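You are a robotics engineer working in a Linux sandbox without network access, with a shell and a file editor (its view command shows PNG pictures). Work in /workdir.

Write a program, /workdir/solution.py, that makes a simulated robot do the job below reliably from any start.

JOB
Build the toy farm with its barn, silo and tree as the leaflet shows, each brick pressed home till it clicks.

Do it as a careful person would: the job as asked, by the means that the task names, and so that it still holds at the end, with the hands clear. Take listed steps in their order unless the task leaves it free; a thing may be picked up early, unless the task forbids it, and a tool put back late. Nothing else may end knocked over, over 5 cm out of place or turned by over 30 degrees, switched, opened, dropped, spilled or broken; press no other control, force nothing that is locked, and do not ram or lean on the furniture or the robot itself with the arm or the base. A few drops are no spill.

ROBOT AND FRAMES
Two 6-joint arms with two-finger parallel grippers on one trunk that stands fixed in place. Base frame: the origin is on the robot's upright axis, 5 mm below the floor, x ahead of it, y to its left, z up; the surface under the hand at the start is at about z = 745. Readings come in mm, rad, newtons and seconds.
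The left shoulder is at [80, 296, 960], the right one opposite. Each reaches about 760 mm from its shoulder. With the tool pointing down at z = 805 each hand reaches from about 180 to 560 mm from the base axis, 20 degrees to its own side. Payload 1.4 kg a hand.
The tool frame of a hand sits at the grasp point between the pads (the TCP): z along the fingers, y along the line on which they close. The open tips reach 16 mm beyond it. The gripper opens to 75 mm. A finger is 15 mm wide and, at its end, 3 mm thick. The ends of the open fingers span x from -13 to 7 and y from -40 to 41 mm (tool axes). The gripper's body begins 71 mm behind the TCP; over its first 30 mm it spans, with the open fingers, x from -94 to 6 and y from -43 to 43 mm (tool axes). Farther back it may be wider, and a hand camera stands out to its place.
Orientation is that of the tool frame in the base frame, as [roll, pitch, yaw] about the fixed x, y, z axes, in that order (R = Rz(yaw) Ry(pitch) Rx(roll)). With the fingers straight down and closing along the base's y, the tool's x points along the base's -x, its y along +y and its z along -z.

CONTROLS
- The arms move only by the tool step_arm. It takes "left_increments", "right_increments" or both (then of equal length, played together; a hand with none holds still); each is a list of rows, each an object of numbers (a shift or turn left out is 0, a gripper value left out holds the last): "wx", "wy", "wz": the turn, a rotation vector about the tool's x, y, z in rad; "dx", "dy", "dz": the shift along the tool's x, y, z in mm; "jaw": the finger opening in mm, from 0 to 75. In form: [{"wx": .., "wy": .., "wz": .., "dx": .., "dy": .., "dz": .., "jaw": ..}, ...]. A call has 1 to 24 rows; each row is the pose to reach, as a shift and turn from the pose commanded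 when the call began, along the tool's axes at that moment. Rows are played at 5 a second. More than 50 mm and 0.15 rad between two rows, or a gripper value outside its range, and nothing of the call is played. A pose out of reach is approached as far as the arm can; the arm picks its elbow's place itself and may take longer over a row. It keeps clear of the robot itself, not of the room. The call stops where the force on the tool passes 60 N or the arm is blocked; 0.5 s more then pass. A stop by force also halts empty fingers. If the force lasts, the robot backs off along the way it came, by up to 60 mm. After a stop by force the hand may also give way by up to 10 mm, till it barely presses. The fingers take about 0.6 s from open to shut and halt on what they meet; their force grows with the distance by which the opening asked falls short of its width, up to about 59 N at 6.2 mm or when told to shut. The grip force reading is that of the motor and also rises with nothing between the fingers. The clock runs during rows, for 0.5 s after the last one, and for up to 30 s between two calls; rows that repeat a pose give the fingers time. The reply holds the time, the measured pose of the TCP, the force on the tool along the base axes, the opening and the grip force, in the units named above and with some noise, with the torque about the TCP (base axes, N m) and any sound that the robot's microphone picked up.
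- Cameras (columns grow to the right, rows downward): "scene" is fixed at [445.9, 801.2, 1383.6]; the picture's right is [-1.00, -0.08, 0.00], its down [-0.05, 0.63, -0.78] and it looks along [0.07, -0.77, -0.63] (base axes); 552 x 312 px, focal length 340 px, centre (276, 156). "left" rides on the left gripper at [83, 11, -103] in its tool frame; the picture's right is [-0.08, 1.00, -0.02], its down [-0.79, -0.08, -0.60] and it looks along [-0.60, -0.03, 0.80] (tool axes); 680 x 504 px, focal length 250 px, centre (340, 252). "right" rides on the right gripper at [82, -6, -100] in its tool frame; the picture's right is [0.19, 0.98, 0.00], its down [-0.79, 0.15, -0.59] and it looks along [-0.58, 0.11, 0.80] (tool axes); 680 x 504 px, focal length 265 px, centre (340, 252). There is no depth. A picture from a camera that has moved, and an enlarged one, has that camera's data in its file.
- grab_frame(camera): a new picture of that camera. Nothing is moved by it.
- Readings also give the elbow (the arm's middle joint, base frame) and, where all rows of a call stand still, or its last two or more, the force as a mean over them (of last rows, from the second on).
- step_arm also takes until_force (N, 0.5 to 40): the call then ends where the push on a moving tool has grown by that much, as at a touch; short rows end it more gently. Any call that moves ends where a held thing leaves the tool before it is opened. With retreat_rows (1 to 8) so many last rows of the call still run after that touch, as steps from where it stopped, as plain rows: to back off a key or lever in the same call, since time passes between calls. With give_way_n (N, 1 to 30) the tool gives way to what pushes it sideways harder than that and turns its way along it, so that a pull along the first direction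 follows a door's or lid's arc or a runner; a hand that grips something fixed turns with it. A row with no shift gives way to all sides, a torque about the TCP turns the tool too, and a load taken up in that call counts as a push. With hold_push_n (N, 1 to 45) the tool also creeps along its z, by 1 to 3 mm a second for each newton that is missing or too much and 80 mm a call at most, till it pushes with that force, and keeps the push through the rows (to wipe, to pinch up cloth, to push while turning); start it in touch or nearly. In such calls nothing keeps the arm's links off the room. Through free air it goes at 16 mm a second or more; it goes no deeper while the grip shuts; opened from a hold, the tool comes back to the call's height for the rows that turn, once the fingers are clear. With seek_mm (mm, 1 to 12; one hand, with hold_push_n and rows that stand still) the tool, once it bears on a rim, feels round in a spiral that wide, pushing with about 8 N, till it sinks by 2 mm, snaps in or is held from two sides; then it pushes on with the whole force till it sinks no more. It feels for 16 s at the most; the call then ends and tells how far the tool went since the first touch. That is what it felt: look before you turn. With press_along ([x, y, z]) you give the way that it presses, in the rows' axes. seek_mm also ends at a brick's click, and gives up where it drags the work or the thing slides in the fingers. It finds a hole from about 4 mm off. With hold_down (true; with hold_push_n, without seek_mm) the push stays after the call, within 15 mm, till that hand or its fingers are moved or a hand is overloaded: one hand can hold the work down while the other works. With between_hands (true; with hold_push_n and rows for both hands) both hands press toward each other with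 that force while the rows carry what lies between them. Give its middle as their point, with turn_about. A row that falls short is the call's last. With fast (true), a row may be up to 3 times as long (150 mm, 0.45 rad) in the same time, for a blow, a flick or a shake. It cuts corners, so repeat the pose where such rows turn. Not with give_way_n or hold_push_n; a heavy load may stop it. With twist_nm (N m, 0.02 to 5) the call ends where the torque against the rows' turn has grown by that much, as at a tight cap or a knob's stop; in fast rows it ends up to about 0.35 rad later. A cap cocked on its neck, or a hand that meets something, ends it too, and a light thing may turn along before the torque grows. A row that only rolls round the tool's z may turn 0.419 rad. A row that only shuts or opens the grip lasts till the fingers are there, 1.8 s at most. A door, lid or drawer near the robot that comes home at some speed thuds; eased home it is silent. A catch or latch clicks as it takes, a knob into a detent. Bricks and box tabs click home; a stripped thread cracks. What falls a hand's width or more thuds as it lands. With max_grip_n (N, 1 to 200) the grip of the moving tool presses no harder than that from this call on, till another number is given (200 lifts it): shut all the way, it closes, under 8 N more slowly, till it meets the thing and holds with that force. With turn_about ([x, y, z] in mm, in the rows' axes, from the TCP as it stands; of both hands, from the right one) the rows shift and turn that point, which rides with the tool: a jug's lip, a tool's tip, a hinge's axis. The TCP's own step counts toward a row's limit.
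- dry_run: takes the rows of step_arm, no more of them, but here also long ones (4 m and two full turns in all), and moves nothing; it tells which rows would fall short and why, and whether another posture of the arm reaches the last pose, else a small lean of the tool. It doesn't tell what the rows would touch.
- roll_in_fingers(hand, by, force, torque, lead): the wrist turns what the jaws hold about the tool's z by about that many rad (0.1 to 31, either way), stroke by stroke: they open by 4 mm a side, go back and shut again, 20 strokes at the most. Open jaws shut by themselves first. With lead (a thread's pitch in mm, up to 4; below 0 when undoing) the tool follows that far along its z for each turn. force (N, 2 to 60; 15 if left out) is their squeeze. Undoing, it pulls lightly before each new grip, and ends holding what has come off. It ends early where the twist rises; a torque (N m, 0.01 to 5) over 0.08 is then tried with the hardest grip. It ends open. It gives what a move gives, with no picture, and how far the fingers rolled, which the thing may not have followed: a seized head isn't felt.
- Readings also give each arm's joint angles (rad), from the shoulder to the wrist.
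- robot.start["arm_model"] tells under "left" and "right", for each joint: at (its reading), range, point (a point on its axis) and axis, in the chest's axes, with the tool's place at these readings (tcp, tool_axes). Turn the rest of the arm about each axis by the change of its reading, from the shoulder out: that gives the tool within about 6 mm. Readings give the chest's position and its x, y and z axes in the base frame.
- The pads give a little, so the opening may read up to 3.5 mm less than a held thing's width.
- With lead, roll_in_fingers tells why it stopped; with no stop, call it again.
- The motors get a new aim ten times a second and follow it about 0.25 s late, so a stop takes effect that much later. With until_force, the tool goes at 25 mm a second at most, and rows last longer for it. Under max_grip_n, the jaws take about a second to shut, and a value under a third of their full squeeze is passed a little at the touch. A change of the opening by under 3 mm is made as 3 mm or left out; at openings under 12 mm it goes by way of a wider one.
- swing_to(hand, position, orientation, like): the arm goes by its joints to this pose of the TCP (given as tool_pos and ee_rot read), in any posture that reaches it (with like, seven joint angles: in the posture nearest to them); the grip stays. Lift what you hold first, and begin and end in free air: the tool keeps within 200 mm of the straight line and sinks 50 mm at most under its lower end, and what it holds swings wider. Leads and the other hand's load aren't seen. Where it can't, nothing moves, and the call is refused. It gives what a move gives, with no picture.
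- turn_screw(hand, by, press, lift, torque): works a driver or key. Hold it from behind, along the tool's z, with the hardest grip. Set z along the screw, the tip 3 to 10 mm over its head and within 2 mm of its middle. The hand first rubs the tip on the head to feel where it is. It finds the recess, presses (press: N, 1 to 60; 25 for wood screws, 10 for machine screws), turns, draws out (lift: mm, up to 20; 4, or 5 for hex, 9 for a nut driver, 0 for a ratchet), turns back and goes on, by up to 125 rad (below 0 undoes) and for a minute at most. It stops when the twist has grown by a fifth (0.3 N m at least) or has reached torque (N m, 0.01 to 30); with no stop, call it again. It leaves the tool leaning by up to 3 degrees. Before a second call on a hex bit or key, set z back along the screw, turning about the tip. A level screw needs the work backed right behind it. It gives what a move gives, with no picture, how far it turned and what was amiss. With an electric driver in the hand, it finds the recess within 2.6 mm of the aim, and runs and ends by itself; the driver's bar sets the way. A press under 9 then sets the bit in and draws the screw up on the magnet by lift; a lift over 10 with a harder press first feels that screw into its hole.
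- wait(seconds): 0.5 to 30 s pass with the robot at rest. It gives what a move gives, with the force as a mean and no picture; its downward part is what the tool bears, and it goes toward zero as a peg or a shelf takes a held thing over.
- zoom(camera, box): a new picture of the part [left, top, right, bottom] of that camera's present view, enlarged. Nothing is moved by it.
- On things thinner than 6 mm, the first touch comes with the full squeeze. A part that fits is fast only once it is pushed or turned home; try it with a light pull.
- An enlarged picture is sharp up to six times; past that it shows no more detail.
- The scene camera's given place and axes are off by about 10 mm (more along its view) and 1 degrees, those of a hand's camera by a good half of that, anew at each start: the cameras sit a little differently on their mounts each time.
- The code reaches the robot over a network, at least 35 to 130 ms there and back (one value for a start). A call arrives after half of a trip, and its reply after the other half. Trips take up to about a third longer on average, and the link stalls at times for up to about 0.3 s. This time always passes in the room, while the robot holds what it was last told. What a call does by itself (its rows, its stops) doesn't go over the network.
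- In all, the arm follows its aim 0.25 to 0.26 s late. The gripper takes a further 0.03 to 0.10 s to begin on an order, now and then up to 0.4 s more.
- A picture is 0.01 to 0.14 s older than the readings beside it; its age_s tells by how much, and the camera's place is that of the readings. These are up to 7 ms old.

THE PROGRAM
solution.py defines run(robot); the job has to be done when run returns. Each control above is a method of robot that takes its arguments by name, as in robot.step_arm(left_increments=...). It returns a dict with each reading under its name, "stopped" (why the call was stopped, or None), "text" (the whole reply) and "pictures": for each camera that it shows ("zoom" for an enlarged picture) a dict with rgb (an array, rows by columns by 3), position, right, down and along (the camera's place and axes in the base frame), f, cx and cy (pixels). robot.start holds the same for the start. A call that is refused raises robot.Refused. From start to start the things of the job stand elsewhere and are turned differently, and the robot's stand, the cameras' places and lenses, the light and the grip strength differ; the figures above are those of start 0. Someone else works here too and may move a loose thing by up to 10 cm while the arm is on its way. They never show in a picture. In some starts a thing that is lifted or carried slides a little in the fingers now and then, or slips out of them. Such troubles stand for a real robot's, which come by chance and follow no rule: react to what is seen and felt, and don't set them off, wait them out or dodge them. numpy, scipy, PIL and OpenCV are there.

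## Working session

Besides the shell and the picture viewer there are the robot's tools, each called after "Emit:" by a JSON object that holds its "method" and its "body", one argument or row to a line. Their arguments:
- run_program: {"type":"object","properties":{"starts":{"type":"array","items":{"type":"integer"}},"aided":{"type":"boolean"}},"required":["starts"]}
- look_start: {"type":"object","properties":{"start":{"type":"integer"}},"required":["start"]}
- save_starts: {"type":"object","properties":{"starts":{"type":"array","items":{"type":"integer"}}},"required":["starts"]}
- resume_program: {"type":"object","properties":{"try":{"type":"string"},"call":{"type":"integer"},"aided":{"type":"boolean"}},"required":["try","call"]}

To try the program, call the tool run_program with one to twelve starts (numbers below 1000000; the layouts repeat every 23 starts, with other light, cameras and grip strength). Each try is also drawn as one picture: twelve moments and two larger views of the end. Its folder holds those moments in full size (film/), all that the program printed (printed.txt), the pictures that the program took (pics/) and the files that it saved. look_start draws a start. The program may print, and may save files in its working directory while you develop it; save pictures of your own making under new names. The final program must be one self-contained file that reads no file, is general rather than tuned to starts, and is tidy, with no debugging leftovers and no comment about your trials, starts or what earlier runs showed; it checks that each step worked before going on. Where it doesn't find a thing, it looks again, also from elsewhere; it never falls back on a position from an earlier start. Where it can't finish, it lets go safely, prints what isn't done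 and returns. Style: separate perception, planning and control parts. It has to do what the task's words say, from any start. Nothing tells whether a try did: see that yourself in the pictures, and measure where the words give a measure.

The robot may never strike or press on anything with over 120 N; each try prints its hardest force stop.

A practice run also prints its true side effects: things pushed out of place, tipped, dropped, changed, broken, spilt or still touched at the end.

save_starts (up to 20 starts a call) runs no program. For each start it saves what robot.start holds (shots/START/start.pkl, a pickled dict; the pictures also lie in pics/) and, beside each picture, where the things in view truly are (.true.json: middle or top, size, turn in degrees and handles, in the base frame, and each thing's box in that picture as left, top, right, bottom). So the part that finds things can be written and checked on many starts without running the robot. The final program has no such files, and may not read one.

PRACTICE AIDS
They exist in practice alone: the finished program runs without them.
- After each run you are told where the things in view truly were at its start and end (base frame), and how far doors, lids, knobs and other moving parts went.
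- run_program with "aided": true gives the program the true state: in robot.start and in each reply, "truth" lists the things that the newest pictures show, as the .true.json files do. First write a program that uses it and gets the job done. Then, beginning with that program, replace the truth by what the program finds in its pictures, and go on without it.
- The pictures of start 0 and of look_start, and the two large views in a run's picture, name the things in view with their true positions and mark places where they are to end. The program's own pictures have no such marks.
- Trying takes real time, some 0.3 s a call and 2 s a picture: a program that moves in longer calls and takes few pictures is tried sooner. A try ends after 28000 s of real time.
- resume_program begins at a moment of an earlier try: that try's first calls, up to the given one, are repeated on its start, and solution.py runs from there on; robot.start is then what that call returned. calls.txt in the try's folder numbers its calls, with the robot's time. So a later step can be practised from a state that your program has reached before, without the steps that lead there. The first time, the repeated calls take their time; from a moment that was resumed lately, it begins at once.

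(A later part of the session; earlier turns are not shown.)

```bash
cd /workdir && wc -l src/*.py && cat src/10_geometry.py src/20_pieces.py src/25_robot.py
```

```text
   109 src/10_geometry.py
   196 src/20_pieces.py
   123 src/25_robot.py
   202 src/30_vision.py
   251 src/35_find.py
    99 src/37_strays.py
   130 src/40_calibration.py
   270 src/45_scene.py
   289 src/50_control.py
   403 src/60_planning.py
   563 src/70_job.py
  2635 total
"""Builds the brick farm (barn, silo and tree) on its base plate.

Parts of this file: geometry, the pieces and the leaflet's design, perception, control,
planning, and the job that ties them together. Lengths are in mm and angles in rad.
"""
import itertools
import re
from dataclasses import dataclass

import cv2
import numpy as np
from scipy.optimize import least_squares
from scipy.spatial import ConvexHull
from scipy.spatial.transform import Rotation

# ======================================================================================
# Geometry
# ======================================================================================

DEG = np.pi / 180
UP = np.array([0.0, 0.0, 1.0])


def rotation(vector):
    return cv2.Rodrigues(np.asarray(vector, float))[0]


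def rotation_vector(matrix):
    return Rotation.from_matrix(matrix[:3, :3]).as_rotvec()


def pose(turn=None, shift=(0, 0, 0)):
    frame = np.tile(np.eye(4), np.shape(shift)[:-1] + (1, 1))
    if turn is not None:
        frame[..., :3, :3] = turn[..., :3, :3]
    frame[..., :3, 3] = shift
    return frame


def flat_pose(x, y, z, yaw=0.0):
    return pose(rotation(UP * yaw), (x, y, z))


def twist_pose(twist):
    """The pose for six numbers: a shift, then a rotation vector."""
    return pose(rotation(twist[3:]), twist[:3])


def pose_twist(frame):
    return np.r_[frame[:3, 3], rotation_vector(frame)]


def pose_gap(frame, goal):
    """The shift and the rotation vector, in base axes, that take a frame to a goal."""
    return np.r_[goal[:3, 3] - frame[:3, 3], rotation_vector(goal[:3, :3] @ frame[:3, :3].T)]


def about_same(frame, other):
    gap = pose_gap(frame, other)
    return norm(gap[:2]) < 14 and abs(gap[5]) < 7 * DEG


def inverse(frame):
    return pose(frame[:3, :3].T, -frame[:3, :3].T @ frame[:3, 3])


def apply(frame, points):
    return np.asarray(points) @ frame[:3, :3].T + frame[:3, 3]


def shifted(frame, shift):
    return pose(frame, frame[..., :3, 3] + shift)


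def raised(frame, height):
    return shifted(frame, UP * height)


def yaw_of(frame):
    return np.arctan2(frame[1, 0] - frame[0, 1], frame[0, 0] + frame[1, 1])


def lean_of(frame):
    return np.arccos(np.clip(frame[2, 2], -1, 1))


def wrap(angle, period=2 * np.pi):
    return (angle + period / 2) % period - period / 2


def norm(vectors):
    return np.linalg.norm(vectors, axis=-1)


def unit(vectors):
    return vectors / (norm(vectors)[..., None] + 1e-12)


def direction(angle):
    """Level unit vectors at the given angles from the x axis."""
    return np.stack([np.cos(angle), np.sin(angle), np.zeros_like(angle)], -1)


def inside_by(outline, points):
    """How far points lie inside the hull of an outline, seen from above; below 0 they are outside."""
    sides = ConvexHull(outline[:, :2]).equations
    return -(points[..., :2] @ sides[:, :2].T + sides[:, 2]).max(-1)


# ======================================================================================
# The pieces and the leaflet's design
# ======================================================================================

PITCH = 16.0
BRICK_HEIGHT = 19.2
PLATE_HEIGHT = 6.4
SIDE_PLAY = 0.25
UNDER_PLAY = 0.25
SLOPE_LIP = 7.2
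STUD_HEIGHT = 4.2
STUD_RADIUS = 4.6
STUD_BORE = 2.9
WALL_THICKNESS = 2.9
TUBE_RADIUS = 6.4


class Shape:
    """A piece's form. Its frame lies in the middle of the underside, with z up."""

    def __init__(self, columns, rows, height, form="box"):
        self.columns, self.rows, self.height, self.form = columns, rows, height, form
        self.half = np.array([columns, rows]) * PITCH / 2 - SIDE_PLAY
        self.radius = self.half[0] if form == "round" else norm(self.half)
        self.period = 2 * np.pi if form == "slope" else np.pi / 2 if columns == rows else np.pi
        studded = {"tile": 0, "slope": 1}.get(form, columns)
        self.top = height + STUD_HEIGHT * bool(studded)
        self.studs = np.array([[(i - (columns - 1) / 2) * PITCH, (j - (rows - 1) / 2) * PITCH, self.top]
                               for i in range(studded) for j in range(rows)]).reshape(-1, 3)
        x, y = self.half
        if form == "round":
            rim = direction(np.arange(16) * np.pi / 8) * x
            self.corners, self.lines = np.vstack([rim + UP * UNDER_PLAY, rim + UP * height]), []
            return
        profile = [(-x, UNDER_PLAY), (x, UNDER_PLAY), (x, height), (-x, height)]
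        if form == "slope":
            profile[2:3] = [(x, SLOPE_LIP), (0, height)]
        ends = [np.array([[a, side, b] for a, b in profile]) for side in (-y, y)]
        self.corners = np.vstack(ends)
        self.lines = list(zip(*ends)) + [line for end in ends for line in zip(end, np.roll(end, 1, 0))]

    @property
    def outline(self):
        """Points whose hull holds the piece with its studs."""
        rims = self.studs[:, None] + STUD_RADIUS * direction(np.arange(8) * np.pi / 4)
        return np.vstack([self.corners, rims.reshape(-1, 3)])

    @property
    def skin(self):
        """Points spread over the piece's body."""
        corners = self.corners[::len(self.corners) // 32 + 1]
        return np.unique((corners[:, None] * 2 + corners).reshape(-1, 3) / 3, axis=0)


BASE = Shape(10, 8, PLATE_HEIGHT)
WALL = Shape(2, 3, BRICK_HEIGHT)
SQUARE = Shape(2, 2, BRICK_HEIGHT)
BEAM = Shape(4, 2, BRICK_HEIGHT)
LOFT = Shape(6, 3, PLATE_HEIGHT)
SLOPE = Shape(2, 3, BRICK_HEIGHT, "slope")
TILE = Shape(2, 3, PLATE_HEIGHT, "tile")
ROUND = Shape(2, 2, BRICK_HEIGHT, "round")

SHAPES = {
    "red brick": WALL, "yellow brick": SQUARE, "white plate": LOFT, "grey slope": SLOPE,
    "white tile": TILE, "blue round": ROUND, "white round": ROUND, "grey round": ROUND,
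    "brown round": ROUND, "green beam": BEAM, "green brick": SQUARE,
}


class Step:
    """One piece of the leaflet: its first column and row of studs, and its level in plate heights."""

    def __init__(self, number, kind, column, row, level, yaw=0.0):
        self.number, self.kind, self.shape = number, kind, SHAPES[kind]
        self.seat = flat_pose((column + (self.shape.columns - BASE.columns) / 2) * PITCH,
                              (row + (self.shape.rows - BASE.rows) / 2) * PITCH,
                              level * PLATE_HEIGHT, yaw)

    def __str__(self):
        return f"{self.kind} of step {self.number}"

    def bears(self, other):
        gap = other.seat[:3, 3] - self.seat[:3, 3]
        return abs(gap[2] - self.shape.height) < 1 and (np.abs(gap[:2]) < self.shape.half + other.shape.half).all()


# Columns run to the right and rows upward in the leaflet's view from above.
DESIGN = [
    Step(2, "red brick", 0, 4, 1), Step(2, "yellow brick", 2, 5, 1), Step(2, "red brick", 4, 4, 1),
    Step(3, "red brick", 0, 4, 4), Step(3, "red brick", 4, 4, 4),
    Step(4, "white plate", 0, 4, 7),
    Step(5, "grey slope", 0, 4, 8, np.pi), Step(5, "red brick", 2, 4, 8), Step(5, "grey slope", 4, 4, 8),
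    Step(6, "grey slope", 1, 4, 11, np.pi), Step(6, "grey slope", 3, 4, 11),
    Step(7, "white tile", 2, 4, 14),
    Step(8, "blue round", 8, 5, 1), Step(8, "white round", 8, 5, 4),
    Step(9, "blue round", 8, 5, 7), Step(9, "white round", 8, 5, 10), Step(9, "grey round", 8, 5, 13),
    Step(10, "brown round", 7, 0, 1), Step(10, "green beam", 6, 0, 4), Step(10, "green brick", 7, 0, 7),
]
TOP_PIECES = [step for step in DESIGN if not any(map(step.bears, DESIGN))]


class Model:
    """Upright pieces that are joined: the solids they fill and the edges they show."""

    def __init__(self, parts, loose=False):
        self.parts = parts
        self.prisms, self.drums, edges = [], [], []
        for shape, seat in parts:
            if shape.form == "round":
                self.drums.append([*seat[:3, 3] + UP * UNDER_PLAY, shape.radius, shape.height - UNDER_PLAY])
                edges += [self._circle(seat[:3, 3] + UP * z, shape.radius, 48, 0) for z in (UNDER_PLAY, shape.height)]
            else:
                planes = ConvexHull(apply(seat, shape.corners)).equations
                self.prisms.append(np.unique(planes.round(5), axis=0))
                edges += [self._line(*apply(seat, line)) for line in shape.lines]
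        self.cylinders = np.reshape(self.drums, (-1, 5))
        self.studs = np.vstack([apply(seat, shape.studs) for shape, seat in parts])
        self.studs = self.studs[self.distance(self.studs) > 0]
        for stud in self.studs:
            edges += [self._circle(stud, STUD_RADIUS, 16, -1), self._circle(stud, STUD_BORE, 12, 1)]
        self.edges = np.vstack(edges + (self._underside(parts[0][0]) if loose else []))
        pegs = [[x, y, z - STUD_HEIGHT, STUD_RADIUS, STUD_HEIGHT] for x, y, z in self.studs]
        self.cylinders = np.reshape(self.drums + pegs, (-1, 5))
        corners = np.vstack([apply(seat, shape.outline) for shape, seat in parts])
        self.low, self.high = corners.min(0), corners.max(0)

    # An edge sample is a point, a tangent and a sign: +1 where a stud's top gets brighter
    # outward, -1 where it gets darker, and 0 on the edges of a body.
    @staticmethod
    def _circle(centre, radius, count, sign):
        angles = (np.arange(count) + 0.5) * 2 * np.pi / count
        return np.c_[centre + radius * direction(angles), direction(angles + np.pi / 2), np.full(count, sign)]

    @staticmethod
    def _line(start, end, sign=0):
        count = int(np.clip(norm(end - start) / 2, 2, 30))
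        points = start + np.outer((np.arange(count) + 0.5) / count, end - start)
        return np.c_[points, np.tile(unit(end - start), (count, 1)), np.full(count, sign)]

    def _underside(self, shape):
        """The edges of the hollow in a piece and of the tubes in it. They are seen from below, which turns their signs."""
        if shape.form == "round":
            return [self._circle(UP * UNDER_PLAY, shape.radius - WALL_THICKNESS, 40, -1)]
        corners = np.c_[(shape.half - WALL_THICKNESS) * [[1, 1], [-1, 1], [-1, -1], [1, -1]], np.full(4, UNDER_PLAY)]
        edges = [self._line(start, end, -1) for start, end in zip(corners, np.roll(corners, -1, 0))]
        for column, row in itertools.product(range(1, shape.columns), range(1, shape.rows)):
            tube = np.array([(column - shape.columns / 2) * PITCH, (row - shape.rows / 2) * PITCH, UNDER_PLAY])
            edges += [self._circle(tube, TUBE_RADIUS, 16, 1), self._circle(tube, STUD_RADIUS, 12, -1)]
        return edges

    def distance(self, points):
        """Roughly how far points are from the solids; below 0 inside."""
        x, y, z, radius, height = self.cylinders.T
        beside = np.hypot(points[:, :1] - x, points[:, 1:2] - y) - radius
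        nearest = np.maximum(beside, np.abs(points[:, 2:] - z - height / 2) - height / 2).min(1, initial=np.inf)
        for planes in self.prisms:
            nearest = np.minimum(nearest, (points @ planes[:, :3].T + planes[:, 3]).max(1))
        return nearest

    def hides(self, points, eye, studs=True, slack=0.12):
        """Which points cannot be seen from the eye."""
        rays = eye - points
        hidden = np.zeros(len(points), bool)
        for planes in self.prisms:
            rate = rays @ planes[:, :3].T + 1e-9
            cross = -(points @ planes[:, :3].T + planes[:, 3] + slack) / rate
            hidden |= np.where(rate < 0, cross, 0).max(1).clip(0) < np.where(rate > 0, cross, 1).min(1)
        flat = (rays[:, :2] ** 2).sum(1) + 1e-9
        for x, y, z, radius, height in self.cylinders if studs else self.drums:
            near = np.flatnonzero(~hidden & (np.minimum(points[:, 2], eye[2]) < z + height - slack))
            away, ray = points[near] - [x, y, z], rays[near]
            middle = -(away[:, :2] * ray[:, :2]).sum(1) / flat[near]
            span = middle ** 2 - ((away[:, :2] ** 2).sum(1) - (radius - slack) ** 2) / flat[near]
            half = np.sqrt(span.clip(0))
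            low, high = (slack - away[:, 2]) / ray[:, 2], (height - slack - away[:, 2]) / ray[:, 2]
            enter = np.maximum(middle - half, np.minimum(low, high)).clip(0)
            hidden[near] = enter < np.minimum(middle + half, np.maximum(low, high))
        return hidden

    def edges_seen(self, eye):
        edges = [self.edges]
        for x, y, z, radius, height in self.drums if unit(eye)[2] > 0.4 else self.cylinders:
            away = eye[:2] - [x, y]
            if norm(away) > radius:
                for side in (-1, 1):
                    angle = np.arctan2(away[1], away[0]) + side * np.arccos(radius / norm(away))
                    foot = np.array([x, y, z]) + radius * direction(angle)
                    edges.append(self._line(foot, foot + UP * height))
        edges = np.vstack(edges)
        return edges[~self.hides(edges[:, :3], eye)]


MODELS = {shape: Model([(shape, pose())], loose=True) for shape in set(SHAPES.values())}


# ======================================================================================
# The robot's hands and arms
# ======================================================================================

# The grip frame has the tool's axes and lies midway between the ends of the fingers.
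TIP_REACH = 16.0
TO_TOOL = pose(None, -UP * TIP_REACH)
FINGER_FRONT = 5.5
FINGER_SPLAY = 0.024
# Along a finger: the distance from its end, its width along -x, and its thickness.
FINGER_PROFILE = np.array([[0, 11.1, 2.8], [15, 26.1, 5.2], [25, 33.1, 6.6], [35, 43, 13], [50, 58, 23], [65, 95, 36]])


def finger_sections(opening, side):
    """The four corners of each cross-section of one finger, in the grip frame."""
    return np.array([[[FINGER_FRONT - a * width, side * (opening / 2 + FINGER_SPLAY * back + b * thickness), -back]
                      for a, b in ((0, 0), (0, 1), (1, 1), (1, 0))]
                     for back, width, thickness in FINGER_PROFILE])


def hand_points(opening, mount):
    """Points all over the fingers, the gripper's body and the camera, in the grip frame."""
    shares = np.linspace(0, 1, 4, endpoint=False)[:, None, None, None]
    points = [list(itertools.product(np.linspace(-94, 8, 6), np.linspace(-45, 45, 5), (-85, -130, -190)))]
    for side in (-1, 1):
        sections = finger_sections(opening, side)
        sections = np.hstack([sections] + [a * sections[:, :2] + (1 - a) * sections[:, :1:-1] for a in (1 / 3, 2 / 3)])
        points.append((sections[:-1] + shares * np.diff(sections, axis=0)).reshape(-1, 3))
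    points.append(apply(mount, list(itertools.product((-18, 0, 18), (-18, 0, 18), (0, -16, -32)))))
    return np.vstack(points)


def hand_pose(point, heading, tilt=0.0):
    """The grip frame at a point, its camera looking along the heading and its fingers tilted that way."""
    return pose(rotation(UP * heading) @ rotation([0, -tilt, 0]) @ np.diag([-1, 1, -1]), point)


JOINTS = [0, 1, 3, 4, 5, 6]
UPRIGHT = np.array([0, 0, 1, 1, 1, 0]) * np.pi / 2
LINKS_BEFORE = np.triu(np.ones((3, 6)), 2)


class Linkage:
    """An arm's geometry: a turning foot, three links in one plane, and a wrist that leans and rolls."""

    def __init__(self, start, side):
        model = start["arm_model"][side]
        angles, self.limits, points, axes = (np.array(model[key])[JOINTS] for key in ("at", "range", "point", "axis"))
        frame = pose(np.array(start["chest axes"]).T, start["chest position"])
        for joint, change in enumerate(UPRIGHT - angles):
            turn = rotation(unit(axes[joint]) * change)
            frame = frame @ pose(turn, points[joint] - turn @ points[joint])
            points[joint], axes[joint] = apply(frame, points[joint]), frame[:3, :3] @ axes[joint]
        self.senses = np.sign(axes.sum(1))
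        self.foot = points[0]
        wrist = points[4] = [points[5, 0], self.foot[1], points[4, 2]]
        # Within the arm's plane a place is a complex number: outward, and upward.
        in_plane = (points[1:5] - self.foot) @ [1, 0, 1j]
        self.shoulder, self.links = in_plane[0], np.diff(in_plane)
        grip = frame @ pose(np.array(model["tool_axes"]).T, model["tcp"]) @ pose(None, UP * TIP_REACH)
        self.hand = twist_pose(pose_twist(shifted(grip, -np.array(wrist))))

    def forward(self, angles):
        """The grip frame for joint angles, or for each row of them."""
        change = np.reshape(angles - UPRIGHT, (-1, 6)) * self.senses
        pitch = np.cumsum(change[:, 1:4], 1)
        wrist = (self.shoulder + np.exp(-1j * pitch) @ self.links)[:, None]
        turn = Rotation.from_rotvec(UP * change[:, :1]) * Rotation.from_euler("YXZ", np.c_[pitch[:, 2], change[:, 4:]])
        frames = pose(turn.as_matrix(), self.foot + direction(change[:, 0]) * wrist.real + UP * wrist.imag)
        return (frames @ self.hand).reshape(np.shape(angles)[:-1] + (4, 4))

    def backward(self, grips):
        """Joint angles for grip frames, and about how many mm each has to spare; below 0 it is out of reach."""
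        frames = np.reshape(grips, (-1, 4, 4)) @ inverse(self.hand)
        away = frames[:, :3, 3] - self.foot
        bearing = np.arctan2(away[:, 1], away[:, 0])
        turn = Rotation.from_rotvec(-UP * bearing[:, None]).as_matrix() @ frames[:, :3, :3]
        pitch = np.arctan2(turn[:, 0, 2], turn[:, 2, 2])
        lean, roll = -np.arcsin(turn[:, 1, 2].clip(-1, 1)), np.arctan2(turn[:, 1, 0], turn[:, 1, 1])
        span = norm(away[:, :2]) + 1j * away[:, 2] - self.shoulder - self.links[2] * np.exp(-1j * pitch)
        upper, fore = np.abs(self.links[:2])
        stretch = upper + fore - abs(span)
        span *= np.minimum(1, (upper + fore - 3) / abs(span))
        rise = np.arccos(((upper ** 2 + abs(span) ** 2 - fore ** 2) / (2 * upper * abs(span))).clip(-1, 1))
        elbow = upper * np.exp(1j * (np.angle(span) + rise))
        first, second = np.angle(self.links[0] / elbow), np.angle(self.links[1] / (span - elbow))
        angles = UPRIGHT + self.senses * np.c_[bearing, first, second - first, pitch - second, lean, roll]
        angles, spare = self.within_limits(angles), np.minimum(stretch, self.leeway(angles))
        return angles.reshape(np.shape(grips)[:-2] + (6,)), spare.reshape(np.shape(grips)[:-2])

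    def leeway(self, angles):
        """About how many mm the hand can move before a joint meets its limit."""
        return 120 * np.minimum(angles - self.limits[:, 0], self.limits[:, 1] - angles).min(-1)

    def within_limits(self, angles):
        return np.clip(angles, self.limits[:, 0] + 0.01, self.limits[:, 1] - 0.01)

    def loads(self, angles):
        """How hard the arm's own weight turns each joint, about 1 at full stretch."""
        change = (angles - UPRIGHT) * self.senses
        moments = (np.exp(-1j * np.cumsum(change[..., 1:4], -1)) * self.links).real * [2.2, 1.5, 1.8]
        loads = np.zeros(np.shape(angles))
        loads[..., 1:4] = moments @ np.tril(np.ones((3, 3))) / [500, 400, 100]
        loads[..., 4] = -np.sin(change[..., 4])
        return loads * self.senses

    def levers(self, angles, point=None):
        """How each joint shifts a point, by default the grip frame's, and turns it: a column per rad, in base axes."""
        change = (angles - UPRIGHT) * self.senses
        pitch = np.cumsum(change[..., 1:4], -1)
        outward, across = direction(change[..., :1]), direction(change[..., :1] + np.pi / 2)

        def in_space(places):
            return places.real[..., None] * outward + places.imag[..., None] * UP

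        joints = self.foot + in_space(self.shoulder * (np.arange(6) > 0) + (np.exp(-1j * pitch) * self.links) @ LINKS_BEFORE)
        ahead, lean = np.exp(-1j * pitch[..., 2:]), change[..., 4, None, None]
        axes = [UP + 0 * across, across, across, across, in_space(ahead), in_space(1j * ahead) * np.cos(lean) - across * np.sin(lean)]
        axes = np.concatenate(axes, -2) * self.senses[:, None]
        point = self.forward(angles)[..., None, :3, 3] if point is None else point
        return np.concatenate([np.cross(axes, point - joints), axes], -1).swapaxes(-1, -2)
```

```bash
cd /workdir && cat src/30_vision.py src/35_find.py
```

```text
# ======================================================================================
# Perception: pictures, and fitting models to their edges
# ======================================================================================


def sample(image, pixels, smooth=cv2.INTER_LINEAR):
    """An image's values at an array of pixel positions; 0 outside of it."""
    flat = pixels.reshape(-1, 2)
    grid = np.resize(flat, (len(flat) // 512 + 1, 512, 2)).astype(np.float32)
    values = cv2.remap(image, grid, None, smooth).reshape(-1, *image.shape[2:])
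    return values[:len(flat)].reshape(pixels.shape[:-1] + image.shape[2:])


class View:
    """A picture with its camera's pose, its gradients, and the part that the hand leaves clear."""

    def __init__(self, picture, camera):
        self.camera, self.focal = camera, picture["f"]
        self.centre = np.array([picture["cx"], picture["cy"]]) - 0.5
        self.image = cv2.GaussianBlur(picture["rgb"].astype(np.float32), (0, 0), 0.8)
        self.across = cv2.Scharr(self.image, -1, 1, 0, scale=1 / 32)
        self.down = cv2.Scharr(self.image, -1, 0, 1, scale=1 / 32)
        self.clear = np.zeros(self.image.shape[:2], np.uint8)
        self.clear[3:-3, 3:-3] = 1

        def total(channels):
            return cv2.transform(channels, np.ones((1, 3)))

        xx, yy, xy = total(self.across ** 2), total(self.down ** 2), total(self.across * self.down)
        grain = np.sqrt(np.percentile((xx + yy)[::4, ::4], 30))
        floor = (0.3 + grain + 0.002 * cv2.blur(total(self.image), (9, 9))) ** 2
        # Two channels for the direction of an edge (at twice its angle), two for the way it gets brighter.
        strength = xx + yy + floor
        root = np.sqrt(2.4 * strength)
        self.field = cv2.merge([(xx - yy) / strength, 2 * xy / strength,
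                                total(self.across) / root, total(self.down) / root])

    @property
    def eye(self):
        return self.camera[:3, 3]

    def project(self, points):
        local = apply(inverse(self.camera), points)
        return local[..., :2] / np.maximum(local[..., 2:], 1.0) * self.focal + self.centre

    def on_level(self, pixels, level):
        rays = np.c_[(pixels - self.centre) / self.focal, np.ones(len(pixels))] @ self.camera[:3, :3].T
        return self.eye + rays * ((level - self.eye[2]) / np.minimum(rays[:, 2:], -0.2))

    def pixels_per_mm(self, point):
        return self.focal / max(apply(inverse(self.camera), point)[2], 30.0)

    def sees(self, points):
        return sample(self.clear, self.project(points), cv2.INTER_NEAREST) > 0

    def region(self, corners, margin=None):
        """Which pixels a convex body takes up."""
        outline = cv2.convexHull(self.project(corners).clip(-8000, 8000).round().astype(np.int32))
        mask = cv2.fillConvexPoly(np.zeros_like(self.clear), outline, 1)
        if margin is not None:
            cv2.polylines(mask, [outline], True, 1, max(3, round(2 * margin * self.focal / 140)))
        return mask > 0

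    def cover(self, corners, margin=1.5):
        self.clear[self.region(corners, margin)] = 0

    def shrunk(self, scale):
        image = cv2.resize(self.image, None, fx=scale, fy=scale, interpolation=cv2.INTER_AREA)
        cx, cy = (self.centre + 0.5) * scale
        view = View({"rgb": image, "f": self.focal * scale, "cx": cx, "cy": cy}, self.camera)
        view.clear &= cv2.resize(self.clear, view.clear.shape[::-1], interpolation=cv2.INTER_NEAREST)
        return view

    def cover_hand(self, grip, opening):
        for side in (-1, 1):
            sections = apply(grip, finger_sections(opening, side))
            for lower, upper in zip(sections, sections[1:]):
                self.cover(np.vstack([lower, upper]))
        self.cover(apply(grip, list(itertools.product((-94, 8), (-60, 60), (-62, -130)))))

    def colour_at(self, points):
        return np.median(sample(self.image, self.project(points)), 0)

    def trace(self, edges, place):
        """Those edge samples that are in view, with their pixels and their normals in the picture."""
        edges = edges[self.sees(apply(place, edges[:, :3]))]
        pixels = self.project(apply(place, edges[:, :3]))
        along = unit(self.project(apply(place, edges[:, :3] + 0.1 * edges[:, 3:6])) - pixels)
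        return edges, pixels, np.c_[-along[:, 1], along[:, 0]]

    def agreement(self, edges, pixels, normals, field=None):
        """For each sample, from -1 to 1, how well the picture shows such an edge at the pixels."""
        x, y, sign = normals[:, 0], normals[:, 1], edges[:, 6]
        plain = sign == 0
        wanted = np.c_[(x * x - y * y) * plain, 2 * x * y * plain, x * sign, y * sign].astype(np.float32)
        return np.einsum("...ij,ij->...i", sample(self.field if field is None else field, pixels), wanted)

    def edge_offsets(self, edges, pixels, normals, reach):
        """How far along its normal each sample's edge lies, and whether there is one."""
        steps = np.linspace(-reach, reach, int(np.clip(2 * reach, 4, 14)) * 2 + 1)
        line = pixels[:, None] + normals[:, None] * steps[:, None]
        aside = np.c_[normals[:, 1], -normals[:, 0]][:, None]
        slope = sum(sample(gradient, line + k * aside, cv2.INTER_CUBIC) * normals[:, axis, None, None]
                    for axis, gradient in enumerate((self.across, self.down)) for k in (-1, 1))
        sign = edges[:, 6:]
        response = np.where(sign == 0, norm(slope), (slope.sum(2) * sign).clip(0) * 0.7) / 2
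        before, middle, after = response[:, :-2], response[:, 1:-1], response[:, 2:]
        peaks = (middle > before) & (middle >= after)
        merit = peaks * np.sqrt(middle) * np.exp(-(steps[1:-1] / reach) ** 2)
        best = np.arange(len(edges)), merit.argmax(1)
        fine = (before - after)[best] / np.minimum(2 * (before + after - 2 * middle)[best], -1e-6)
        weight = peaks[best] * middle[best] ** 2 / (middle[best] ** 2 + 2.0)
        return steps[1:-1][best[1]] + fine.clip(-1, 1) * (steps[1] - steps[0]), weight


@dataclass
class Fit:
    """A model's pose in a view, how well its outline and studs agree, and the share of it in view."""
    place: np.ndarray
    outline: float = 0.0
    studs: float = 0.0
    share: float = 0.0

    @property
    def score(self):
        return (self.outline + self.studs) / 2


def edges_from(view, model, place, shown=None):
    """The edges of a model that face the camera. `shown` tells which points are not hidden by other things."""
    edges = model.edges_seen(apply(inverse(place), view.eye))
    return edges[shown(apply(place, edges[:, :3]))] if shown else edges


def rate(view, edges, place):
    seen, pixels, normals = view.trace(edges, place)
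    if len(seen) < 12:
        return Fit(place)
    agreement, plain = view.agreement(seen, pixels, normals), seen[:, 6] == 0
    outline, studs = (agreement[part].mean() if part.sum() > 5 else agreement.mean() for part in (plain, ~plain))
    return Fit(place, outline, studs, len(seen) / len(edges))


def slide_to_edges(view, edges, place, reach):
    """Shifts a model across the picture, by up to `reach` mm, to where it agrees best."""
    edges, pixels, normals = view.trace(edges[::len(edges) // 500 * 2 + 1], place)
    if len(edges) < 12:
        return place, 0.0
    scale = view.pixels_per_mm(apply(place, edges[:, :3].mean(0)))
    stride = max(1.0, 0.4 * scale)
    count = int(reach * scale / stride) + 1
    shifts = np.mgrid[-count:count + 1, -count:count + 1].reshape(2, -1).T * stride
    field = view.field if stride < 1.5 else cv2.GaussianBlur(view.field, (0, 0), stride / 2)
    merit = view.agreement(edges, pixels + shifts[:, None], normals, field).mean(1)
    return shifted(place, view.camera[:3, :2] @ shifts[merit.argmax()] / scale), merit.max()


def fit_edges(view, edges, place, spread, reaches=(1.5, 1.0, 0.7, 0.5), expected=None):
    """Moves a model onto the picture's edges. `spread` is how far its pose may be from the expected one."""
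    expected = place if expected is None else expected
    for reach in reaches:
        seen, pixels, normals = view.trace(edges, place)
        if len(seen) < 12:
            return Fit(place)
        points = seen[:, :3]
        scale = view.pixels_per_mm(apply(place, points.mean(0)))
        window = max(reach * scale, 1.0 + 1.5 * reach)
        offsets, weight = view.edge_offsets(seen, pixels, normals, window)
        nudges = np.diag([0.01] * 3 + [1e-4] * 3)
        slopes = np.stack([((view.project(apply(place @ twist_pose(nudge), points)) - pixels) * normals).sum(1)
                           / nudge.sum() for nudge in nudges], 1)
        noise = 0.4 + 0.08 * scale
        firmness = np.diag(1 / np.asarray(spread, float) ** 2)
        pull = -firmness @ pose_twist(inverse(expected) @ place)
        change = np.zeros(6)
        for tolerance in (window, window / 2, window / 3, window / 4):
            trust = weight / (1 + ((offsets - slopes @ change) / tolerance) ** 2) ** 2 / noise ** 2
            change = np.linalg.solve(slopes.T * trust @ slopes + firmness, slopes.T * trust @ offsets + pull)
        place = place @ twist_pose(change)
    return rate(view, edges, place)


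def finger_edges(opening):
    """The outline of the finger ends as the hand's camera sees it."""
    lines = []
    for side in (-1, 1):
        tip, low, high = finger_sections(opening, side)[:3]
        lines += [(tip[1], low[1]), (low[1], high[1]), (tip[0], tip[1]), (tip[0], tip[3]),
                  (tip[3], low[3]), (low[3], high[3])]
    shares = np.linspace(0.1, 0.9, 9)[:, None]
    return np.vstack([np.c_[a + shares * (b - a), np.tile(unit(b - a), (9, 1)), np.zeros(9)] for a, b in lines])


def find_fingers(view, opening):
    """The grip frame in a view whose camera pose is given in the tool's frame."""
    edges, nominal = finger_edges(opening), pose(None, UP * TIP_REACH)
    sight = unit(nominal[:3, 3] - view.eye)
    tries = [slide_to_edges(view, edges, shifted(nominal, sight * depth), 16) for depth in range(-18, 19, 3)]
    start = max(tries, key=lambda result: result[1])[0]
    return fit_edges(view, edges, start, [20] * 3 + [0.4 * DEG] * 3, expected=nominal)


# ======================================================================================
# Perception: finding the pieces and the base plate
# ======================================================================================

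ON_TABLE = np.array([20, 20, 0.7, 0.2 * DEG, 0.2 * DEG, 0.5])
NEAR_TABLE = np.array([20, 20, 5, 0.1 * DEG, 0.1 * DEG, 0.5])
FREE = np.array([20, 20, 20, 0.1, 0.1, 0.5])
FIXED = 0.03 * DEG
SMALL_TURNS = np.array([0, -4, 4]) * DEG
MAP_GRAIN = 0.5


def level_map(view, level):
    """The picture laid out flat at a height: the image, where it is valid, and its corner's place."""
    height, width = view.clear.shape
    border = np.array(list(itertools.product(np.linspace(0, width, 5), np.linspace(0, height, 5))))
    reach = 1.9 * (view.eye[2] - level)
    outline = view.on_level(border, level)[:, :2].clip(view.eye[:2] - reach, view.eye[:2] + reach)
    corner = outline.min(0)
    size = tuple((np.ptp(outline, axis=0) / MAP_GRAIN).astype(int) + 40)
    lens = np.array([[view.focal, 0, view.centre[0]], [0, view.focal, view.centre[1]], [0, 0, 1]])
    warp = lens @ (inverse(view.camera) @ flat_pose(*corner, level))[:3, [0, 1, 3]] * [MAP_GRAIN, MAP_GRAIN, 1]
    flags = cv2.INTER_LINEAR | cv2.WARP_INVERSE_MAP
    image = cv2.warpPerspective(view.image, warp, size, flags=flags, borderMode=cv2.BORDER_REPLICATE)
    return image, cv2.warpPerspective(view.clear, warp, size, flags=flags), corner


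def find_studs(view, level, least=0.3):
    """The pixels of the bright rings that the tops of studs at about this height make."""
    image, valid, corner = level_map(view, level)
    brightness = cv2.GaussianBlur(np.log(cv2.transform(image, np.ones((1, 3))) + 40), (0, 0), 0.6)
    down, across = np.gradient(brightness)
    scale = valid / (np.hypot(down, across) + 0.012)
    y, x = np.mgrid[-13:14, -13:14] * MAP_GRAIN
    r = np.hypot(x, y) + 1e-6
    ring = np.exp(-4 * (r - STUD_BORE) ** 2) / STUD_BORE - np.exp(-4 * (r - STUD_RADIUS) ** 2) / STUD_RADIUS
    ring /= np.abs(ring).sum()
    match = cv2.filter2D(across * scale, -1, ring * x / r) + cv2.filter2D(down * scale, -1, ring * y / r)
    rows, columns = np.nonzero((match > least) & (match == cv2.dilate(match, np.ones((21, 21)))))
    return view.project(np.c_[np.c_[columns, rows] * MAP_GRAIN + corner, np.full(len(rows), level)])


def stud_groups(points, pitches):
    """Splits studs into square lattices, the largest first: members, their cells, and the lattice's yaw."""
    apart = points[None, :, :2] - points[:, None, :2]
    linked = (norm(apart) > pitches[0]) & (norm(apart) < pitches[1])
    angles = np.arctan2(apart[..., 1], apart[..., 0])
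    votes = (np.exp(4j * angles) * linked).sum(1)
    groups, free = [], np.ones(len(points), bool)
    for seed in np.argsort(-np.abs(votes)):
        if not free[seed]:
            continue
        yaw = np.angle(votes[seed] + votes[linked[seed]].sum()) / 4
        cells, queue, free[seed] = {seed: np.zeros(2)}, [seed], False
        for stud in queue:
            for other in np.flatnonzero(linked[stud] & free & (np.abs(wrap(angles[stud] - yaw, np.pi / 2)) < 0.2)):
                cells[other], free[other] = cells[stud] + direction(angles[stud, other] - yaw)[:2].round(), False
                queue.append(other)
        if len(queue) > 1:
            groups.append((queue, np.array(list(cells.values()))))
    return sorted(groups, key=lambda group: -len(group[0]))


def lattice_frame(cells, points):
    """The level frame in which the points lie at their cells."""
    planned, seen = (cells * PITCH) @ [1, 1j], points[:, :2] @ [1, 1j]
    yaw = np.angle(((seen - seen.mean()) * np.conj(planned - planned.mean())).sum())
    origin = seen.mean() - planned.mean() * np.exp(1j * yaw)
    return flat_pose(origin.real, origin.imag, points[0, 2], yaw)


def lattice_places(shape, cells, least):
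    """Every pose in a lattice's frame that puts studs of the shape on at least so many of the cells."""
    for yaw in np.arange(0, shape.period - 0.1, np.pi / 2):
        studs = apply(flat_pose(0, 0, 0, yaw), shape.studs)[:, :2] / PITCH
        span = np.ptp(studs, axis=0).round()
        for first in itertools.product(*(np.arange(cells[:, k].min() - span[k], cells[:, k].max() + 1) for k in (0, 1))):
            count = ((cells >= first) & (cells <= first + span)).all(1).sum()
            if count >= least:
                yield count, flat_pose(*(first - studs.min(0)) * PITCH, -shape.top, yaw)


def colours_of(view, shape, place):
    """The colour of a piece's top, that of its sides, and that of the table around it."""
    around = direction(np.arange(48) * np.pi / 24)
    rim = around / (1 if shape.form == "round" else np.abs(around).max(1)[:, None]) * np.r_[shape.half, 0]
    top = rim * 0.9 + UP * shape.height
    if len(shape.studs):
        top = (shape.studs[:, None] + around * (STUD_RADIUS + STUD_BORE) / 2).reshape(-1, 3)
    sides = rim + UP * (SLOPE_LIP if shape.form == "slope" else shape.height) * 0.6
    sides = sides[~MODELS[shape].hides(sides, apply(inverse(place), view.eye))]
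    table = apply(place, np.vstack([around * (shape.radius + gap) for gap in (12, 20, 28)]))
    table = table[view.sees(table)] if view.sees(table).any() else table
    return [view.colour_at(points) for points in (apply(place, top), apply(place, sides if len(sides) else top), table)]


def tile_places(view, table):
    """Pale patches of a tile's size."""
    image, valid, corner = level_map(view, table + TILE.height)
    blue = cv2.GaussianBlur(np.log(image[::2, ::2, 2] + 10), (0, 0), 0.7)
    pale = blue - cv2.morphologyEx(blue, cv2.MORPH_OPEN, np.ones((45, 45)))
    mask = (pale > 0.2) & (pale > 0.6 * cv2.dilate(pale, np.ones((15, 15)))) & (valid[::2, ::2] > 0)
    mask = cv2.morphologyEx(mask.astype(np.uint8), cv2.MORPH_OPEN, np.ones((5, 5)))
    for patch in cv2.findContours(mask, cv2.RETR_LIST, cv2.CHAIN_APPROX_SIMPLE)[0]:
        middle, size, angle = cv2.minAreaRect(patch)
        size = np.array(size) * 2 * MAP_GRAIN
        if np.abs(np.sort(size) + 1 - 2 * TILE.half).max() < 7:
            yaw = angle * DEG + (size[0] > size[1]) * np.pi / 2
            yield flat_pose(*(np.array(middle) * 2 * MAP_GRAIN + corner), table, yaw)


def convincing(shape, fit):
    return fit.outline > (0.68 if shape is TILE else 0.5) and fit.studs > 0.33


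def in_full_view(view, shape, place):
    """Whether a piece is seen from steeply enough and with room around it, so that its form is certain."""
    away = view.eye - place[:3, 3]
    grown = shape.corners + 4 * np.sign(shape.corners) * [1, 1, 0]
    return norm(away[:2]) + shape.radius < 1.75 * away[2] and view.sees(apply(place, grown)).all()


def find_shapes(view, table):
    """The pieces that stand upright on the table, by their form alone."""
    pixels = find_studs(view, table + WALL.top)
    found = []
    for members, cells in stud_groups(view.on_level(pixels, table + WALL.top), (13.2, 18.5)):
        tries = []
        for shape in (WALL, SQUARE, BEAM, LOFT, SLOPE, ROUND):
            least = max(2, len(shape.studs) / 2, 0.74 * len(cells))
            if least > len(shape.studs):
                continue
            lattice = lattice_frame(cells, view.on_level(pixels[members], table + shape.top))
            for _, seat in lattice_places(shape, cells, least):
                edges = edges_from(view, MODELS[shape], lattice @ seat)
                place, _ = slide_to_edges(view, edges, lattice @ seat, 0.5)
                tries.append((rate(view, edges, place).score, shape, edges, place))
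        tries = sorted(tries, key=lambda entry: -entry[0])[:4]
        found += [(shape, fit_edges(view, edges, place, ON_TABLE)) for _, shape, edges, place in tries]
    found += [(TILE, refit(view, MODELS[TILE], place, ON_TABLE, 4, depths=(0,))) for place in tile_places(view, table)]
    kept = []
    for shape, fit in sorted(found, key=lambda entry: (entry[0] is TILE, -entry[1].score)):
        if convincing(shape, fit) and all(norm(fit.place[:2, 3] - other.place[:2, 3]) > shape.half.min() + rival.half.min() - 4
                                          for rival, other in kept):
            kept.append((shape, fit))
    return kept


def refit(view, model, place, spread, reach, turns=SMALL_TURNS, depths=(0, -3, 3, -6, 6), shown=None):
    """Finds a model again within `reach` mm of where it is expected, turned or nearer by about one of the choices."""
    sight, first = unit(place[:3, 3] - view.eye), edges_from(view, model, place, shown)
    tries = [slide_to_edges(view, first, shifted(place, sight * depth) @ flat_pose(0, 0, 0, turn), reach)
             for turn, depth in itertools.product(turns, depths)]
    start = max(tries, key=lambda result: result[1])[0]
    rough = fit_edges(view, first, start, spread, (1.5, 1.2, 1.0), expected=place)
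    return fit_edges(view, edges_from(view, model, rough.place, shown), rough.place, spread, (0.9, 0.7, 0.5), expected=place)


def between_pads(shape, in_hand):
    """The nearest pose in the grip frame in which a piece lies flat against both pads."""
    across, centre = in_hand[1, :3], pose(None, UP * shape.top / 2)
    squared = np.sign(across) * (np.abs(across) == np.abs(across).max())
    if shape is ROUND and not squared[2]:
        squared = unit(across * [1, 1, 0])
    turn = rotation(unit(np.cross(squared, across)) * np.arccos(min(squared @ across, 1)))
    return pose(in_hand[:3, :3] @ turn, (in_hand @ centre)[:3, 3] * [1, 0, 1]) @ inverse(centre)


def find_held(view, shape, grip, opening, in_hand, shown):
    """The piece in the fingers, which may have slid or tipped in them."""
    def off_pads(points):
        x, y, z = apply(inverse(grip), points).T
        at_pads = (np.abs(y) > opening / 2 - 1) & (x < FINGER_FRONT + 1.5) & (x > z - 8) & (z < 1.5)
        return ~at_pads & shown(points)

    def fit_near(guess, tilt, reach, depths=(0,)):
        spread = [3, 3, 3, tilt, tilt, 0.2 if shape is ROUND else FIXED]
        turns = SMALL_TURNS if shape is ROUND else (0,)
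        return refit(view, MODELS[shape], grip @ between_pads(shape, guess), spread, reach, turns, depths, off_pads)

    fit = fit_near(in_hand, FIXED, 4, (0, -3, 3))
    tipped = [fit_near(inverse(grip) @ fit.place, 0.1, 0.5)]
    if fit.score < 0.55:
        tipped += [fit_near(pose(rotation([0, pitch, 0])) @ in_hand, 0.1, 12, (0, -5, 5, 10))
                   for pitch in np.arange(-24, 25, 8) * DEG]
    best = max(tipped, key=lambda option: option.score)
    if best.score > fit.score + (0.025 if lean_of(inverse(fit.place) @ best.place) > 1.8 * DEG else 0.08):
        SHOW('  slid in hand', fit.score, best.score, TW(inverse(fit.place) @ best.place))  #DBG
        fit = fit_near(inverse(grip) @ best.place, FIXED, 0.5)
    return fit


def on_right_studs(view, model, fit):
    """Studs look alike, so a fit can be whole pitches off. This steps it to where most of the model agrees."""
    edges, place = edges_from(view, model, fit.place), fit.place
    for _ in range(8):
        options = [place @ flat_pose(x * PITCH, y * PITCH, 0) for x, y in itertools.product((0, -1, 1), repeat=2)]
        place = max(options, key=lambda option: (view.agreement(*view.trace(edges, option)) - 0.3).sum())
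        if place is options[0]:
            break
    if norm(place[:3, 3] - fit.place[:3, 3]) < 1:
        return fit
    SHOW('  base stepped', TW(inverse(fit.place) @ place))  #DBG
    return fit_edges(view, edges_from(view, model, place), place, FREE, (0.9, 0.6, 0.5))


def find_base(view, model, guess):
    """The base plate with what is built on it, or None. The guess gives its level and settles ties."""
    level = guess[2, 3] + BASE.top
    pixels = find_studs(view, level, 0.36)
    best = None
    for members, cells in stud_groups(view.on_level(pixels, level), (13.8, 18.2))[:2]:
        if len(cells) < 6 or best:
            break
        start = lattice_frame(cells, view.on_level(pixels[members], level))
        spots = np.c_[cells * PITCH, np.zeros(len(cells))]

        def misfit(twist):
            missed = view.project(apply(start @ twist_pose(twist), spots)) - pixels[members]
            return np.r_[missed.ravel(), twist / [50, 50, 15, 0.02, 0.02, 1]]

        lattice = start @ twist_pose(least_squares(misfit, np.zeros(6), loss="soft_l1", x_scale=FREE).x)
        eye = apply(inverse(lattice), view.eye)
        rays = apply(inverse(lattice), view.on_level(pixels, level)) - eye
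        cells = (eye - rays * eye[2] / rays[:, 2:])[:, :2] / PITCH
        cells = cells[norm(cells - cells.round()) < 0.1].round()
        if len(cells) < 6:
            continue
        places = sorted(lattice_places(BASE, cells, 0.7 * len(cells)), key=lambda entry: -entry[0])
        tries = []
        for count, seat in places:
            for yaw in (0, np.pi) * int(count >= places[0][0] - 1):
                place = lattice @ seat @ flat_pose(0, 0, 0, yaw)
                studs = BASE.studs[view.sees(apply(place, BASE.studs))]
                missing = (~model.hides(studs, apply(inverse(place), view.eye), studs=False)).sum() - count
                same_way = abs(wrap(yaw_of(place) - yaw_of(guess))) < np.pi / 2
                favour = same_way * (0.5 + (norm(place[:2, 3] - guess[:2, 3]) < 8))
                tries.append((count - 0.5 * max(missing, 0) + 2 * favour, favour, place))
        tries = sorted(tries, key=lambda entry: -entry[0])[:4]
        fits = []
        for merit, favour, place in tries:
            if merit > tries[0][0] - 4 and (favour or len(model.parts) > 1):
                edges = edges_from(view, model, place)
                fits.append((rate(view, edges, place).score + 0.02 * favour, edges, place))
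        if fits:
            fit = fit_edges(view, *max(fits, key=lambda entry: entry[0])[1:], FREE, (0.9, 0.6, 0.5))
            fit = on_right_studs(view, model, fit)
            best = fit if fit.studs > 0.45 and fit.outline > 0.35 and fit.share > 0.5 else None
    return best
```

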